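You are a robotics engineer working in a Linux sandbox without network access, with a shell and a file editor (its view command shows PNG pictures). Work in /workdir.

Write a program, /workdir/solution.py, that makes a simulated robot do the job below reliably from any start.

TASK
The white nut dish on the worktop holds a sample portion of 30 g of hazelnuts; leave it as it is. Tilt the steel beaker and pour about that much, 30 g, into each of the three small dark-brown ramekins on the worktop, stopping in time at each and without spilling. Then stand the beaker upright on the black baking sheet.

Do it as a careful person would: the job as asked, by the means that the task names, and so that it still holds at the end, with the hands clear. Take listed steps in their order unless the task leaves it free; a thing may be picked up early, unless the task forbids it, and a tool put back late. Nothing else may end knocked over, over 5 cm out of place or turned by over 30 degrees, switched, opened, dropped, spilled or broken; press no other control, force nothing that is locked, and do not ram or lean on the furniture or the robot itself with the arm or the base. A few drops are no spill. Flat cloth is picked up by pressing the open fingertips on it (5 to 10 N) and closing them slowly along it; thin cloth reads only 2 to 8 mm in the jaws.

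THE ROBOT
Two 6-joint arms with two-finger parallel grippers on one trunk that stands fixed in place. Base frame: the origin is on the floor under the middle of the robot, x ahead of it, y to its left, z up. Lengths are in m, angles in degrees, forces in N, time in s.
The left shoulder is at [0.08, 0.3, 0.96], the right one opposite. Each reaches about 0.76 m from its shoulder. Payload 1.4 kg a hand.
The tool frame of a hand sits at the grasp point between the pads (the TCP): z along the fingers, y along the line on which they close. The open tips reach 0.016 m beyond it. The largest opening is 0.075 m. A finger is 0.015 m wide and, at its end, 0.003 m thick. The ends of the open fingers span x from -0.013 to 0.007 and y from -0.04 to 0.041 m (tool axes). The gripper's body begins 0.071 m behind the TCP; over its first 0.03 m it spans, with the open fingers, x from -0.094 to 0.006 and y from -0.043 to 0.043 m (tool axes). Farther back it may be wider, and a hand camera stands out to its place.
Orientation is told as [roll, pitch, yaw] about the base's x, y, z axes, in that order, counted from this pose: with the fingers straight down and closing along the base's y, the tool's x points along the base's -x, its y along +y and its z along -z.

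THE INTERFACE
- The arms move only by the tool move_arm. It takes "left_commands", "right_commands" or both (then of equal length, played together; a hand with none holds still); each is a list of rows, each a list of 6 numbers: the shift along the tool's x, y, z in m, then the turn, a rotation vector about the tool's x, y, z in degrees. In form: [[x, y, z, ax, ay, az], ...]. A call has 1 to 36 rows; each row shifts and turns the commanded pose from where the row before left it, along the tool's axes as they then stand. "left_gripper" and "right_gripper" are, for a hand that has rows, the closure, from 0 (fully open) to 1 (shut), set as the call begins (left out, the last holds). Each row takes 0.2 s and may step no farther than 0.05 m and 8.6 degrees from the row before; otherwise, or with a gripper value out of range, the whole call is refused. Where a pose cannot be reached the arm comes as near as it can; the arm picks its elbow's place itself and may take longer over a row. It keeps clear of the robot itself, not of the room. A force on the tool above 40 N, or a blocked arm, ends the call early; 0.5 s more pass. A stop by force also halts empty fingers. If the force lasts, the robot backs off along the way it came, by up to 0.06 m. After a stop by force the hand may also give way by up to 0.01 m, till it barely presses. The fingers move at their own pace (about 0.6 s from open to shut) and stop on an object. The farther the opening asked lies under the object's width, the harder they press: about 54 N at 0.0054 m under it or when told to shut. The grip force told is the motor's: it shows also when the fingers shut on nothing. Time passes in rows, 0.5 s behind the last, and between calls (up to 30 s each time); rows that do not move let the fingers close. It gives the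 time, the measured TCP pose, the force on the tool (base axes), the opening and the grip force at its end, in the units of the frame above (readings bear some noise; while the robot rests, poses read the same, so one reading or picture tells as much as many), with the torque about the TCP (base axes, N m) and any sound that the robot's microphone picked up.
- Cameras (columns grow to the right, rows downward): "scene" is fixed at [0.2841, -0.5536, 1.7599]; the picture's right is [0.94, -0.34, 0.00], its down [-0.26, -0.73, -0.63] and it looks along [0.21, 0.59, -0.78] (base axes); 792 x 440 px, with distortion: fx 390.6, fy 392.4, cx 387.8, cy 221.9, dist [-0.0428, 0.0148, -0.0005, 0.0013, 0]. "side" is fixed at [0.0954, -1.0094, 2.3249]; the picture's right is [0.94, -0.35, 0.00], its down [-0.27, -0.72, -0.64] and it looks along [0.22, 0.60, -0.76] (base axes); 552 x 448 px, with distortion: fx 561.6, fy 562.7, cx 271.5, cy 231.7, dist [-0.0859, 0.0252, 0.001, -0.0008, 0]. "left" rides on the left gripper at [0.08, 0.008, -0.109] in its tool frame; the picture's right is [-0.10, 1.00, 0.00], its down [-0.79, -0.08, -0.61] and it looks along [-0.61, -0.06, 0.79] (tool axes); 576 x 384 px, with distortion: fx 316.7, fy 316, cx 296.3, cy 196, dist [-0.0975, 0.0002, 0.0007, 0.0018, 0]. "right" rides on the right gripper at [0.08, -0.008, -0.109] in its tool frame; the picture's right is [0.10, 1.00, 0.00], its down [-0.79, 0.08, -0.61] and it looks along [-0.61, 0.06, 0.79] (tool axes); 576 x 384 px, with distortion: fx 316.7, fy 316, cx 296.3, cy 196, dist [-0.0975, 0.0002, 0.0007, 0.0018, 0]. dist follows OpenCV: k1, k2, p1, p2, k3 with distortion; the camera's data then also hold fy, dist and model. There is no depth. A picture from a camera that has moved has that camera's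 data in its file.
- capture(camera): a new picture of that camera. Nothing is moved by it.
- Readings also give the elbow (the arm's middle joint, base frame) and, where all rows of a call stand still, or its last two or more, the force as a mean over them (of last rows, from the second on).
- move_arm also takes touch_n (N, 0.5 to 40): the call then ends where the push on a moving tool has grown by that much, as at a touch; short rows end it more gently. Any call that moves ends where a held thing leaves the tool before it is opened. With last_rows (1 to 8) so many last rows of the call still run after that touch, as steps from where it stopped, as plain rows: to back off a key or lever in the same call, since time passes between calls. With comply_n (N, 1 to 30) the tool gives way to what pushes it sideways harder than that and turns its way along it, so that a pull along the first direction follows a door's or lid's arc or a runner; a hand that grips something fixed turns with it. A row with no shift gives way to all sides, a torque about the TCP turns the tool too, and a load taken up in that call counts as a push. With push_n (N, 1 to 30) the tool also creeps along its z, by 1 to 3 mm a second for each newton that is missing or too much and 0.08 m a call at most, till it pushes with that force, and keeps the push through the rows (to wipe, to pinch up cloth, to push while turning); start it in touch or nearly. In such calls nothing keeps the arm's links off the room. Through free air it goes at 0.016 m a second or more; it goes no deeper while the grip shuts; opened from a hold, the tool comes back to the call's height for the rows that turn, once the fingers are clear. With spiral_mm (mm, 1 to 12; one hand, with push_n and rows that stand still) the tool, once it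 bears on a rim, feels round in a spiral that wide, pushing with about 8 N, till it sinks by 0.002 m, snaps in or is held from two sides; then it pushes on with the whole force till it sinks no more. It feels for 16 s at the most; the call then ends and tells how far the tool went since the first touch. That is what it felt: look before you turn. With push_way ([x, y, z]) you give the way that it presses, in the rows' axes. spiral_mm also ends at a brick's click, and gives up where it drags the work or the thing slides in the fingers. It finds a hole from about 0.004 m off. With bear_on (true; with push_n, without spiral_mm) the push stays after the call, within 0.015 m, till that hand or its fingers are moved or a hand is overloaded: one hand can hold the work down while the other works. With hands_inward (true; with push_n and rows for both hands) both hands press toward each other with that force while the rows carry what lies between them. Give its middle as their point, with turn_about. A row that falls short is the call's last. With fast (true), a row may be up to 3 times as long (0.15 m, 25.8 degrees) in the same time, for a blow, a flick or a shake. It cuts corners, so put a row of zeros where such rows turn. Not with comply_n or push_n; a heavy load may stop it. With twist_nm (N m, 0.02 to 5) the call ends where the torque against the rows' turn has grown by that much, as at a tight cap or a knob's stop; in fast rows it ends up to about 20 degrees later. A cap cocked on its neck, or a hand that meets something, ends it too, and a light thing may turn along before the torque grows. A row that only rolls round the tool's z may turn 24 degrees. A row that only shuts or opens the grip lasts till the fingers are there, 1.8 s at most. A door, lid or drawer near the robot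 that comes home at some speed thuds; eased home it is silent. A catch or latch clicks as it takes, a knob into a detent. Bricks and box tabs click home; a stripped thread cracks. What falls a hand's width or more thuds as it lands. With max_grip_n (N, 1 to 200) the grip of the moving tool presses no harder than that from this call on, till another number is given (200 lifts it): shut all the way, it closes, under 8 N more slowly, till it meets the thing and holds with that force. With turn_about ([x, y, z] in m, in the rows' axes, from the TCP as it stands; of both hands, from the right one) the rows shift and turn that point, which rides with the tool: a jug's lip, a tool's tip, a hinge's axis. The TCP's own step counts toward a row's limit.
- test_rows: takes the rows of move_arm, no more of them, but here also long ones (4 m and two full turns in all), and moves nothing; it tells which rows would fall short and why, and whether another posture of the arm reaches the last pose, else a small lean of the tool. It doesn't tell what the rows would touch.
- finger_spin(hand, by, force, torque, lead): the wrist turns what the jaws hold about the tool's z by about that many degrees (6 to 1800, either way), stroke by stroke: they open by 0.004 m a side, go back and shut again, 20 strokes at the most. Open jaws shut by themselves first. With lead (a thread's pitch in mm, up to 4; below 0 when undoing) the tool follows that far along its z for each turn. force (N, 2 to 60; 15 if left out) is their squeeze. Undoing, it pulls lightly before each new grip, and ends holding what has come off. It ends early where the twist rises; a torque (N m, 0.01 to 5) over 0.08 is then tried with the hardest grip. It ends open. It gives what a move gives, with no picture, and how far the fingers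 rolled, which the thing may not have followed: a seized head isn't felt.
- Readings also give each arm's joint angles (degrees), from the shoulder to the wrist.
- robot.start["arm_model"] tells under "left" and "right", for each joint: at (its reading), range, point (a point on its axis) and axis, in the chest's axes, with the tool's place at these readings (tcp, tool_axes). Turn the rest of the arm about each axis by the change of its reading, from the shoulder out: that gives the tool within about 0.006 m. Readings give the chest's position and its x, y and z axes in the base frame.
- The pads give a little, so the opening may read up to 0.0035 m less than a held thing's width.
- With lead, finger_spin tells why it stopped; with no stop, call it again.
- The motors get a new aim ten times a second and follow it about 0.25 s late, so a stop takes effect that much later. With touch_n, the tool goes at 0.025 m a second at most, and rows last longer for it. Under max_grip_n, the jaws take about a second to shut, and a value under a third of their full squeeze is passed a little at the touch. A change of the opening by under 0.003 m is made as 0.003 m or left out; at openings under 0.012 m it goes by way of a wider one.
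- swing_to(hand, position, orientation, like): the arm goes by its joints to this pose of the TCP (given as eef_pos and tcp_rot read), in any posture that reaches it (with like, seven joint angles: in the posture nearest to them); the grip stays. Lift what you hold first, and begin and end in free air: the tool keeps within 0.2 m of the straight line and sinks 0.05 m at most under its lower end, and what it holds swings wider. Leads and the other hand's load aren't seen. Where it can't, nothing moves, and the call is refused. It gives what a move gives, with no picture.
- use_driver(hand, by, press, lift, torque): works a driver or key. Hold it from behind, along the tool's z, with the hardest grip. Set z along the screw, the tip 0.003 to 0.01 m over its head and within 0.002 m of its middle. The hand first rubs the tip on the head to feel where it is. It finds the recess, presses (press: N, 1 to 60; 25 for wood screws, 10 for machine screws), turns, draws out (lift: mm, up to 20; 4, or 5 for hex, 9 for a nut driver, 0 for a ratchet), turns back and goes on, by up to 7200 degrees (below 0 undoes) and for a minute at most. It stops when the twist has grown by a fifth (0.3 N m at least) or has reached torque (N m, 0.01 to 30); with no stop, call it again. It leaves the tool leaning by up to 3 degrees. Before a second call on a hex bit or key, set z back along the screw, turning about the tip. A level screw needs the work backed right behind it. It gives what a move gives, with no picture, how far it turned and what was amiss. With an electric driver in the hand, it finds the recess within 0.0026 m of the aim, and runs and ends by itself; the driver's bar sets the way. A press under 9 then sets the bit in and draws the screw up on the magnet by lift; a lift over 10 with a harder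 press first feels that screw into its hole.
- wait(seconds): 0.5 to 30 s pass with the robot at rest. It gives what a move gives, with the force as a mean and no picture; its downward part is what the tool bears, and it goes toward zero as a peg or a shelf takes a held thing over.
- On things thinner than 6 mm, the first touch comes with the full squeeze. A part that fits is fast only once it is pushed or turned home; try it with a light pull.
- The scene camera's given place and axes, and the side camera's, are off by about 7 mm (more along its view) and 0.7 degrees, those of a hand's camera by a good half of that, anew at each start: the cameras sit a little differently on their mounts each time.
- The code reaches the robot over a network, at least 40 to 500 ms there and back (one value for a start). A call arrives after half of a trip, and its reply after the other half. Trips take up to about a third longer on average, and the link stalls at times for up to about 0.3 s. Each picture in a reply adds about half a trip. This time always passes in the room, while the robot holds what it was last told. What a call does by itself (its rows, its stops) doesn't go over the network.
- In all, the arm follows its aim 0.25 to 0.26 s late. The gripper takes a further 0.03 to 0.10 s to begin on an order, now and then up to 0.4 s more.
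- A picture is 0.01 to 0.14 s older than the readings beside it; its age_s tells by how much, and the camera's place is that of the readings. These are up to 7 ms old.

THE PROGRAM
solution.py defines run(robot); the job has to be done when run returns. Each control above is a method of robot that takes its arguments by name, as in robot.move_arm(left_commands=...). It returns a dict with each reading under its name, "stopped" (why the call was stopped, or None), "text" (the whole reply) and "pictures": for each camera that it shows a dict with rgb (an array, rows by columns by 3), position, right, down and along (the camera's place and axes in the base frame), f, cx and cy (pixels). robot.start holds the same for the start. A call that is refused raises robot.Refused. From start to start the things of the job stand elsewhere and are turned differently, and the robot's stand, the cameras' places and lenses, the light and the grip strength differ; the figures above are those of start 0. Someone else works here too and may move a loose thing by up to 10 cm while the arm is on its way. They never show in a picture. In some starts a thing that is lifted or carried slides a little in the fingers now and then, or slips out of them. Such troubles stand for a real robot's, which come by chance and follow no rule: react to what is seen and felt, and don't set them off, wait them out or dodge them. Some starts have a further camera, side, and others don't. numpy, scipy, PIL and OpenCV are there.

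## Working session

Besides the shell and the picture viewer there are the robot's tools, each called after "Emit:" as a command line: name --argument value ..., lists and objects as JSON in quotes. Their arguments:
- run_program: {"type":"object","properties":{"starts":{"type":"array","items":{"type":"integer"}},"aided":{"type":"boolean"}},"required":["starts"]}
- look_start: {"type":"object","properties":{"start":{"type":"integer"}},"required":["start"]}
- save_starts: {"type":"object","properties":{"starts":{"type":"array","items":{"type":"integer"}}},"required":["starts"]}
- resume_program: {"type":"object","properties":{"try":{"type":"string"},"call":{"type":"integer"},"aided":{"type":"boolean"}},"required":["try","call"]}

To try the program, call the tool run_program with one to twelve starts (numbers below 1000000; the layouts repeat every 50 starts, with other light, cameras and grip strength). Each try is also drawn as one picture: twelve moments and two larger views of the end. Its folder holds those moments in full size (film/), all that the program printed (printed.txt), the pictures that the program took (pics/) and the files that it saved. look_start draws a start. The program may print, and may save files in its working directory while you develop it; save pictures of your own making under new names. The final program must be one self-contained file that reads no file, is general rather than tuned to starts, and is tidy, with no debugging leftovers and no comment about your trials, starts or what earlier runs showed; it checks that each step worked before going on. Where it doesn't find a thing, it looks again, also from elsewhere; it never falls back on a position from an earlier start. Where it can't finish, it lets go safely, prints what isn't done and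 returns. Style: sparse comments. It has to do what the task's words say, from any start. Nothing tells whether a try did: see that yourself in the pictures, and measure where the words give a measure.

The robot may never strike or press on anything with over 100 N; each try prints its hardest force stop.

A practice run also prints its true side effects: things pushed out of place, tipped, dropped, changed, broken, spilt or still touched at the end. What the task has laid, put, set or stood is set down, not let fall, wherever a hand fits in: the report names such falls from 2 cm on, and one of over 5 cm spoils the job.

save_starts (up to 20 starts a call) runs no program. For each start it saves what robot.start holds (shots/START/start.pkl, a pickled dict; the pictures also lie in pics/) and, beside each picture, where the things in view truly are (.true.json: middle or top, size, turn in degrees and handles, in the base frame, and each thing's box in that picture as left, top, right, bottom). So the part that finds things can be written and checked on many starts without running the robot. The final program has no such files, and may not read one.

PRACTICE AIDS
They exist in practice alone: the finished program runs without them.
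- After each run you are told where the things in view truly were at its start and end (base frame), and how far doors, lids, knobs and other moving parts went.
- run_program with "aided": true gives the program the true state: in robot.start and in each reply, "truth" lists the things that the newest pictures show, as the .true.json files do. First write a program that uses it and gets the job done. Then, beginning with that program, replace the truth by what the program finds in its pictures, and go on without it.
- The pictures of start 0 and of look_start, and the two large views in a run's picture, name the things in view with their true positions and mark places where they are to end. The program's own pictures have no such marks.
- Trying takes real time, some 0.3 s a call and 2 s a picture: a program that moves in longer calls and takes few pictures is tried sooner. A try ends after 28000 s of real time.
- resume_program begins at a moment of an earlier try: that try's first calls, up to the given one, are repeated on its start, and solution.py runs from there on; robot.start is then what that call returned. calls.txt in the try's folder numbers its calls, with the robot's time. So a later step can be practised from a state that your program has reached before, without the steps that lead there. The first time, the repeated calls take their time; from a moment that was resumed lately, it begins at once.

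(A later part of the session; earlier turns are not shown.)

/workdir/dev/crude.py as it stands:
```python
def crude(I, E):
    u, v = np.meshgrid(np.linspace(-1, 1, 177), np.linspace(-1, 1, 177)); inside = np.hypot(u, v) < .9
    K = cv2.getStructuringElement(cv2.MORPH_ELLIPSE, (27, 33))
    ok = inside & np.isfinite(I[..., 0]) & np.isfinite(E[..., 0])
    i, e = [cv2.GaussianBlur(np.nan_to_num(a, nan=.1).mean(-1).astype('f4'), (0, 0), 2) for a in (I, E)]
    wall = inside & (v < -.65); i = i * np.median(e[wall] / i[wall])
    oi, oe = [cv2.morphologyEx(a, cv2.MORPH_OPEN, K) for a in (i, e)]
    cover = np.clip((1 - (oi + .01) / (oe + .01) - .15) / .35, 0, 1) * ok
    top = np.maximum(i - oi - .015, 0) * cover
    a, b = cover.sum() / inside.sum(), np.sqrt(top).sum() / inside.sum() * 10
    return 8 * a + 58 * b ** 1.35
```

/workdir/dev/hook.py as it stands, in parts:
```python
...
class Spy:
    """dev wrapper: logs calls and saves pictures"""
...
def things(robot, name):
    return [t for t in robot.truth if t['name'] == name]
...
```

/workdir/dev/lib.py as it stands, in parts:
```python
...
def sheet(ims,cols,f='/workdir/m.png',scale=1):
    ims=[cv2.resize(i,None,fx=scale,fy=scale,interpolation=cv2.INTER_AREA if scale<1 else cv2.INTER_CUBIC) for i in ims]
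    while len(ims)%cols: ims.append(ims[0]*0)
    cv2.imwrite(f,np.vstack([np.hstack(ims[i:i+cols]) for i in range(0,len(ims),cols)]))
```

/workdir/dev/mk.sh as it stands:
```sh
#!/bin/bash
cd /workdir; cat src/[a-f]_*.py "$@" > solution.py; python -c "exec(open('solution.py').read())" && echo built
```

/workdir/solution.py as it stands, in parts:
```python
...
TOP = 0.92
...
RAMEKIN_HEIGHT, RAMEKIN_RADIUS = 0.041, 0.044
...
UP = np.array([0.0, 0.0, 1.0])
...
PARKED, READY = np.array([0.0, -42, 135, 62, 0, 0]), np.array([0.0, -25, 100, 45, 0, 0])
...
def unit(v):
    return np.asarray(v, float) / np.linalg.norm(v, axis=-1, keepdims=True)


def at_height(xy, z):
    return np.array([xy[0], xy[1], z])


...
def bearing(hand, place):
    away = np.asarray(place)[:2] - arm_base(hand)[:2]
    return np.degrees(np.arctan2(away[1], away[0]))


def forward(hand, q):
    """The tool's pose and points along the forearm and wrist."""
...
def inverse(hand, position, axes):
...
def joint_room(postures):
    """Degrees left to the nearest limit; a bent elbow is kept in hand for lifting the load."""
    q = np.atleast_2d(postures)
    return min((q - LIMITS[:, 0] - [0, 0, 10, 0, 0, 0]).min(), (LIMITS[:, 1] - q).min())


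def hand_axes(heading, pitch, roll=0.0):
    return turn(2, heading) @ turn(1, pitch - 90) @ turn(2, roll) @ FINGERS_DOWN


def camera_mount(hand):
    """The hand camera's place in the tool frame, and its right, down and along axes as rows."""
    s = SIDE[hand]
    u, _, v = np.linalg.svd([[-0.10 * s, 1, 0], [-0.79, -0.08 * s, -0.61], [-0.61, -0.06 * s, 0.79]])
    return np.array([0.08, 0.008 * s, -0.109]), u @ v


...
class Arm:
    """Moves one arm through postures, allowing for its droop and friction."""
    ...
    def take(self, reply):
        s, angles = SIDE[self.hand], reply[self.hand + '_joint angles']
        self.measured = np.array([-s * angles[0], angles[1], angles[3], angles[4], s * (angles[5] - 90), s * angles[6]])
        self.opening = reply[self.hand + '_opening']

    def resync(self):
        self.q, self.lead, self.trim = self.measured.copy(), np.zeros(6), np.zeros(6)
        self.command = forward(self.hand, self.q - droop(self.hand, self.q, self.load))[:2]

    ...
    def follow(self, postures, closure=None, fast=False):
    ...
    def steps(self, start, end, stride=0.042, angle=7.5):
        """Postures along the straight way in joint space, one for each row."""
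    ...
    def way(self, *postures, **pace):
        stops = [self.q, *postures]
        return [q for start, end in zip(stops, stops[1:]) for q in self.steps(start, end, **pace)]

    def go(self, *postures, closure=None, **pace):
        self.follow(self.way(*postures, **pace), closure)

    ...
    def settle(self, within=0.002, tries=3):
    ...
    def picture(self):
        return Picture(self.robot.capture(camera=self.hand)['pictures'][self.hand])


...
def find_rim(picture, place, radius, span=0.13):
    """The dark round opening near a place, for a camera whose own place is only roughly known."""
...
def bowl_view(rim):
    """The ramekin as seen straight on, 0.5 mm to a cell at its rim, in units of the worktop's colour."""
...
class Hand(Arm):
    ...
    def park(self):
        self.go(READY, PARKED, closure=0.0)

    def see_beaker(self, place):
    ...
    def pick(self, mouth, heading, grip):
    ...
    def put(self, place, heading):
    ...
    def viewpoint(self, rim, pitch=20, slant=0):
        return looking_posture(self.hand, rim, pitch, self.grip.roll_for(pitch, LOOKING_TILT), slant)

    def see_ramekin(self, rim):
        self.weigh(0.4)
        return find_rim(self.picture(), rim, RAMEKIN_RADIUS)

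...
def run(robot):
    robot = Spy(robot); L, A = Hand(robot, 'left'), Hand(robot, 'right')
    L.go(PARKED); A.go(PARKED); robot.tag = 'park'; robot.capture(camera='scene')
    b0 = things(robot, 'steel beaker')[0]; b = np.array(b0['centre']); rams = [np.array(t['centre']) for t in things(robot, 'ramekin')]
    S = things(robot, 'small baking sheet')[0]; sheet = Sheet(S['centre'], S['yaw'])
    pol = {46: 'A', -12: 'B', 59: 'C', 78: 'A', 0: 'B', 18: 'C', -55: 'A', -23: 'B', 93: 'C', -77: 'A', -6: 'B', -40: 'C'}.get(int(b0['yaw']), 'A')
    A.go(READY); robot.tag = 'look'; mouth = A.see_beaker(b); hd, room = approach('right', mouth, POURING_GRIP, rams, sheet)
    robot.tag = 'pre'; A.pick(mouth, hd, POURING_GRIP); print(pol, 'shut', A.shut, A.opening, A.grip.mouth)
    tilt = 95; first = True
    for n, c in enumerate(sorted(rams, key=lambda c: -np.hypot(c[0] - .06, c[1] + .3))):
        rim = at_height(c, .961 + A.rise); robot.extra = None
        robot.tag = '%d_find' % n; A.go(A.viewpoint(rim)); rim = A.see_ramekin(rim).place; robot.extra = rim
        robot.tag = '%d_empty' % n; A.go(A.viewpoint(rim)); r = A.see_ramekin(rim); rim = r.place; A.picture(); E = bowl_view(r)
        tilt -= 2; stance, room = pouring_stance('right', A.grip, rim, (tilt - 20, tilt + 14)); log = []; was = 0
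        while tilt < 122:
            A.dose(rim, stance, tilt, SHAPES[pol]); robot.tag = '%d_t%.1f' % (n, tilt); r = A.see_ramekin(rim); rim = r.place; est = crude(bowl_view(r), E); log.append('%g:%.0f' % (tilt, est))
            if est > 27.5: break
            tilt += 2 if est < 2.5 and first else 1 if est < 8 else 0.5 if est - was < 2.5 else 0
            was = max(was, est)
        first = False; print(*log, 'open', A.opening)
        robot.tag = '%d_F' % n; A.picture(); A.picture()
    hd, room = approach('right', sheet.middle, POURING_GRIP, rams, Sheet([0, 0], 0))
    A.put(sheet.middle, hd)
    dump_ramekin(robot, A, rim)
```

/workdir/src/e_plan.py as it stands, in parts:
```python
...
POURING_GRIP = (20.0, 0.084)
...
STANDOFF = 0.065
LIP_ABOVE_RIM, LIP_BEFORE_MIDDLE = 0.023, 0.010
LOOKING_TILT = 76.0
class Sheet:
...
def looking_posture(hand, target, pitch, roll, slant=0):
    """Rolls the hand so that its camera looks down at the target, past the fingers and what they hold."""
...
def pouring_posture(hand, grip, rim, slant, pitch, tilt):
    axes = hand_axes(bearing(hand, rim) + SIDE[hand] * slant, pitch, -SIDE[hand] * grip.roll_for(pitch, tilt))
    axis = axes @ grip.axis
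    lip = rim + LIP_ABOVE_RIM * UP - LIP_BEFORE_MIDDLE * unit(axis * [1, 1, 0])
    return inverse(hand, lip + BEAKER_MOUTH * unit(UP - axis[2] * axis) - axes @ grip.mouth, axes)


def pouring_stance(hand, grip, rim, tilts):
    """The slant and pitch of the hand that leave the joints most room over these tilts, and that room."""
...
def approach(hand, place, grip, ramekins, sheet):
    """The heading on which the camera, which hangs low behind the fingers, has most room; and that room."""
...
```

```bash
cd /workdir; sed -i 's/LIP_ABOVE_RIM, LIP_BEFORE_MIDDLE = 0.023, 0.010/LIP_ABOVE_RIM, LIP_BEFORE_MIDDLE = 0.030, 0.010/' src/e_plan.py
cat > dev/scatter.py <<'E'


def scatter_all(robot, places):
    """practice only: empties the ramekins one by one with the left hand, to count what they held"""
    h = 'left'; A = Arm(robot, h); A.take(robot.last); A.resync()
    places = [np.array(p[:2]) for p in places]; x = min(p[0] for p in places) + 0.07
    order = sorted(range(len(places)), key=lambda k: np.hypot(*(places[k] - [.06, .3])))
    for n, k in enumerate(order):
        rim = at_height(places[k], TOP + RAMEKIN_HEIGHT)
        A.load = 0; A.go(READY, looking_posture(h, rim, 25, 85), closure=0.55); robot.tag = 'grab%d' % k
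        r = find_rim(A.picture(), rim, RAMEKIN_RADIUS)
        if r is None: print('scatter: not found', k); continue
        rim = r.place; hd = bearing(h, rim)
        for pitch in (45, 40, 35, 30):
            R = hand_axes(hd, pitch); wall = rim + 0.04 * R[:, 1] - 0.008 * UP
            if joint_room(inverse(h, wall + .04 * UP, R)) > 0: break
        A.go(inverse(h, wall + .1 * UP, R), inverse(h, wall + .04 * UP, R)); A.settle(); A.go(inverse(h, wall, R), stride=.015); A.follow([A.q] * 3, closure=1.0)
        A.load = .15; held = A.opening
        try:
            A.go(inverse(h, wall + .14 * UP - .04 * R[:, 2], R), stride=.03)
            def at(y, p, roll, z=1.13): return inverse(h, np.array([x, y, z]), hand_axes(bearing(h, [x, y]), p, roll))
            if n:
                y0 = (0.60, 0.26)[n - 1]
                A.go(at(y0, pitch - 15, 0), at(y0, pitch - 25, 45))
                A.go(at(y0 - .05, pitch - 32, 75), at(y0 - .13, pitch - 48, 110), at(y0 - .16, pitch - 72, 114), stride=.02, angle=6); A.follow([A.q] * 4)
                A.go(at(y0 - .16, 10, 0, 1.2))
            A.go(inverse(h, np.array([.06, .72, 1.14]), hand_axes(90, 40)))
            A.go(np.array([90, 20, 40, -55, 0, 0.])); A.go(np.array([90, 20, 70, 50, 0, 0.])); A.follow([A.q] * 3, closure=0.0)
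            if n:
                A.load = 0; t = np.array([x, y0 - .14, TOP]); eye, cam = camera_mount(h); R = hand_axes(bearing(h, t), 50); ray = unit(np.array([0, -.2, 1]) @ cam)
                A.go(inverse(h, t - R @ (eye + .36 * ray), R)); robot.tag = 'count%d' % k; A.picture()
        except Trouble as e: print('scatter', k, e)
        print('scatter', k, 'floor' if n == 0 else 'lane', held)
E
cat > dev/g4.py <<'E'
POLICY = {4: 'R', 20: 'R', 6: 'X1', 10: 'X1', 14: 'X1', 16: 'X3', 24: 'X3', 25: 'X3', 28: 'S', 38: 'S', 29: 'XB', 32: 'XB'}
YAWS = {4: (36, .63), 20: (-23, .62), 6: (-12, .61), 10: (78, .55), 14: (0, .62), 16: (18, .54), 24: (-73, .67), 25: (-77, .49), 28: (-40, .58), 38: (0, .63), 29: (23, .56), 32: (-63, .61)}
def shake(A, rim, stance, tilt, pol):
    slant, pitch = stance
    along = unit(forward(A.hand, pouring_posture(A.hand, A.grip, rim, *stance, tilt))[1] @ A.grip.axis * [1, 1, 0]); side = np.cross(UP, along)
    def at(back=0, dx=0, dy=0, p=pitch, s=slant): return pouring_posture(A.hand, A.grip, rim + dx * along + dy * side + back * 0.0004 * UP, s, p, tilt - back)
    if pol == 'X1': x0 = -.012; stroke = [at(0, x0 + .022), at(0, x0)]
    if pol == 'XB': x0 = -.020; stroke = [at(0, x0 + .035), at(0, x0)]
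    if pol == 'X3': x0 = -.008; stroke = [at(0, x0 + .016), at(0, x0)] * 3
    if pol == 'S': x0 = 0; stroke = [at(0, 0, .013), at(0, 0, -.013)] * 3 + [at()]
    if pol == 'R':
        x0 = 0; stroke = []
        for p in (16, 24, 32, 38, 38, 32, 24, 16, 8):
            s = min(np.arange(-20, 50, .5), key=lambda s: -unit(forward(A.hand, at(p=p, s=s))[1] @ A.grip.axis * [1, 1, 0]) @ along)
            q = at(p=p, s=s)
            if joint_room(q) > -1: stroke.append(q)
    rows = A.way(at(14, x0)) + [at(7, x0), at(2, x0), at(0, x0)] + stroke + [at(8, x0), at(14, x0), at(14, x0), at(14, x0), at(20, x0)]
    A.follow(rows + A.steps(rows[-1], A.viewpoint(rim)), fast=True)
def run(robot):
    robot = Spy(robot); L, A = Hand(robot, 'left'), Hand(robot, 'right')
    L.go(PARKED); A.go(PARKED); robot.tag = 'park'; robot.capture(camera='scene')
    b0 = things(robot, 'steel beaker')[0]; b = np.array(b0['centre']); rams = [np.array(t['centre']) for t in things(robot, 'ramekin')]
    S = things(robot, 'small baking sheet')[0]; sheet = Sheet(S['centre'], S['yaw'])
    pol = POLICY[min(YAWS, key=lambda s: abs(YAWS[s][0] - b0['yaw']) + 300 * abs(YAWS[s][1] - np.hypot(b[0] - .06, b[1] + .3)))]
    A.go(READY); robot.tag = 'look'; mouth = A.see_beaker(b); hd, room = approach('right', mouth, POURING_GRIP, rams, sheet)
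    robot.tag = 'pre'; A.pick(mouth, hd, POURING_GRIP); print(pol, 'shut', A.shut, A.opening)
    tilt = 87; first = True; rams = sorted(rams, key=lambda c: -np.hypot(c[0] - .06, c[1] + .3))
    for n, c in enumerate(rams):
        rim = at_height(c, .961 + A.rise); robot.extra = None
        robot.tag = '%d_find' % n; A.go(A.viewpoint(rim)); rim = A.see_ramekin(rim).place; robot.extra = rim
        robot.tag = '%d_empty' % n; A.go(A.viewpoint(rim)); r = A.see_ramekin(rim); rim = r.place; A.picture(); E = bowl_view(r)
        tilt -= 1; stance, room = pouring_stance('right', A.grip, rim, (tilt - 20, tilt + 14)); log = []; was = 0
        while tilt < 116:
            shake(A, rim, stance, tilt, pol); robot.tag = '%d_t%.1f' % (n, tilt); r = A.see_ramekin(rim); rim = r.place; est = crude(bowl_view(r), E); log.append('%g:%.0f' % (tilt, est))
            if est > 28: break
            tilt += 2 if est < 2.5 and first else 1 if est - was < 2.5 else 0
            was = max(was, est)
        first = False; print(*log, 'open', A.opening)
        robot.tag = '%d_F' % n; A.picture(); A.picture()
    hd, room = approach('right', sheet.middle, POURING_GRIP, rams, Sheet([0, 0], 0))
    A.put(sheet.middle, hd); A.park()
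    scatter_all(robot, rams)
E
dev/mk.sh dev/hook.py dev/scatter.py dev/crude.py dev/g4.py
python - <<'E'
exec(open('/workdir/solution.py').read())
h='left'
for x in (.46,.52,.63):
  for y0 in (.6,.26):
    for pitch in (45,30):
        at=lambda y,p,roll,z=1.13: inverse(h, np.array([x, y, z]), hand_axes(bearing(h, [x, y]), p, roll))
        qs=[at(y0, pitch - 15, 0), at(y0, pitch - 25, 45),at(y0 - .05, pitch - 32, 75), at(y0 - .13, pitch - 48, 110), at(y0 - .16, pitch - 72, 114)]
        R0=hand_axes(0,pitch); up=R0.T@UP; ctr=np.array([0,-.04,0])
        t = np.array([x, y0 - .14, TOP]); eye, cam = camera_mount(h); R = hand_axes(bearing(h, t), 50); ray = unit(np.array([0, -.2, 1]) @ cam)
        print(x,y0,pitch,[ (round(joint_room(q)), round(np.degrees(np.arccos((forward(h,q)[1]@up)[2]))), round((forward(h,q)[1]@ctr)[2],3), round(forward(h,q)[2][:,2].min(),2)) for q in qs], round(joint_room(inverse(h, t - R @ (eye + .36 * ray), R))))
E
```

```text
built
0.46 0.6 45 [(51, 15, np.float64(-0.0), np.float64(1.28)), (71, 45, np.float64(0.027), np.float64(1.24)), (43, 70, np.float64(0.038), np.float64(1.2)), (6, 106, np.float64(0.038), np.float64(1.1)), (-14, 125, np.float64(0.033), np.float64(1.0))] 32
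0.46 0.6 30 [(70, 15, np.float64(-0.0), np.float64(1.23)), (56, 49, np.float64(0.028), np.float64(1.18)), (41, 78, np.float64(0.039), np.float64(1.13)), (4, 116, np.float64(0.036), np.float64(1.04)), (-38, 127, np.float64(0.027), np.float64(0.96))] 32
0.46 0.26 45 [(52, 15, np.float64(0.0), np.float64(1.28)), (55, 45, np.float64(0.027), np.float64(1.24)), (43, 70, np.float64(0.038), np.float64(1.2)), (6, 106, np.float64(0.038), np.float64(1.1)), (-12, 125, np.float64(0.033), np.float64(1.0))] 33
0.46 0.26 30 [(52, 15, np.float64(0.0), np.float64(1.23)), (38, 49, np.float64(0.028), np.float64(1.18)), (29, 78, np.float64(0.039), np.float64(1.13)), (4, 116, np.float64(0.036), np.float64(1.04)), (-34, 127, np.float64(0.027), np.float64(0.96))] 33
0.52 0.6 45 [(34, 15, np.float64(-0.0), np.float64(1.27)), (58, 45, np.float64(0.027), np.float64(1.24)), (43, 70, np.float64(0.038), np.float64(1.2)), (6, 106, np.float64(0.038), np.float64(1.1)), (-9, 125, np.float64(0.033), np.float64(1.0))] 38
0.52 0.6 30 [(62, 15, np.float64(0.0), np.float64(1.23)), (67, 49, np.float64(0.028), np.float64(1.18)), (41, 78, np.float64(0.039), np.float64(1.13)), (4, 116, np.float64(0.036), np.float64(1.04)), (-30, 127, np.float64(0.027), np.float64(0.96))] 38
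0.52 0.26 45 [(53, 15, np.float64(0.0), np.float64(1.29)), (65, 45, np.float64(0.027), np.float64(1.24)), (43, 70, np.float64(0.038), np.float64(1.2)), (6, 106, np.float64(0.038), np.float64(1.1)), (-7, 125, np.float64(0.033), np.float64(1.0))] 39
0.52 0.26 30 [(62, 15, np.float64(0.0), np.float64(1.23)), (48, 49, np.float64(0.028), np.float64(1.18)), (40, 78, np.float64(0.039), np.float64(1.13)), (4, 116, np.float64(0.036), np.float64(1.04)), (-26, 127, np.float64(0.027), np.float64(0.96))] 39
0.63 0.6 45 [(-12, 15, np.float64(-0.0), np.float64(1.22)), (19, 45, np.float64(0.027), np.float64(1.23)), (43, 70, np.float64(0.038), np.float64(1.2)), (6, 106, np.float64(0.038), np.float64(1.1)), (0, 125, np.float64(0.033), np.float64(1.0))] 43
0.63 0.6 30 [(26, 15, np.float64(-0.0), np.float64(1.23)), (48, 49, np.float64(0.028), np.float64(1.18)), (41, 78, np.float64(0.039), np.float64(1.13)), (5, 116, np.float64(0.036), np.float64(1.04)), (-12, 127, np.float64(0.027), np.float64(0.96))] 43
0.63 0.26 45 [(24, 15, np.float64(-0.0), np.float64(1.27)), (51, 45, np.float64(0.027), np.float64(1.24)), (43, 70, np.float64(0.038), np.float64(1.2)), (6, 106, np.float64(0.038), np.float64(1.1)), (0, 125, np.float64(0.033), np.float64(1.0))] 43
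0.63 0.26 30 [(55, 15, np.float64(0.0), np.float64(1.23)), (68, 49, np.float64(0.028), np.float64(1.18)), (41, 78, np.float64(0.039), np.float64(1.13)), (5, 116, np.float64(0.036), np.float64(1.04)), (-9, 127, np.float64(0.027), np.float64(0.96))] 43
```

```bash
cd /workdir; sed -i 's/hand_axes(bearing(h, \[x, y\]), p, roll))/hand_axes(bearing(h, [x, y]), p, -roll))/; s/at(y0 - .16, pitch - 72, 114)/at(y0 - .16, -17, 116)/; s/at(y0 - .13, pitch - 48, 110)/at(y0 - .13, pitch - 45, 110)/' dev/scatter.py; dev/mk.sh dev/hook.py dev/scatter.py dev/crude.py dev/g4.py
```

```text
built
```

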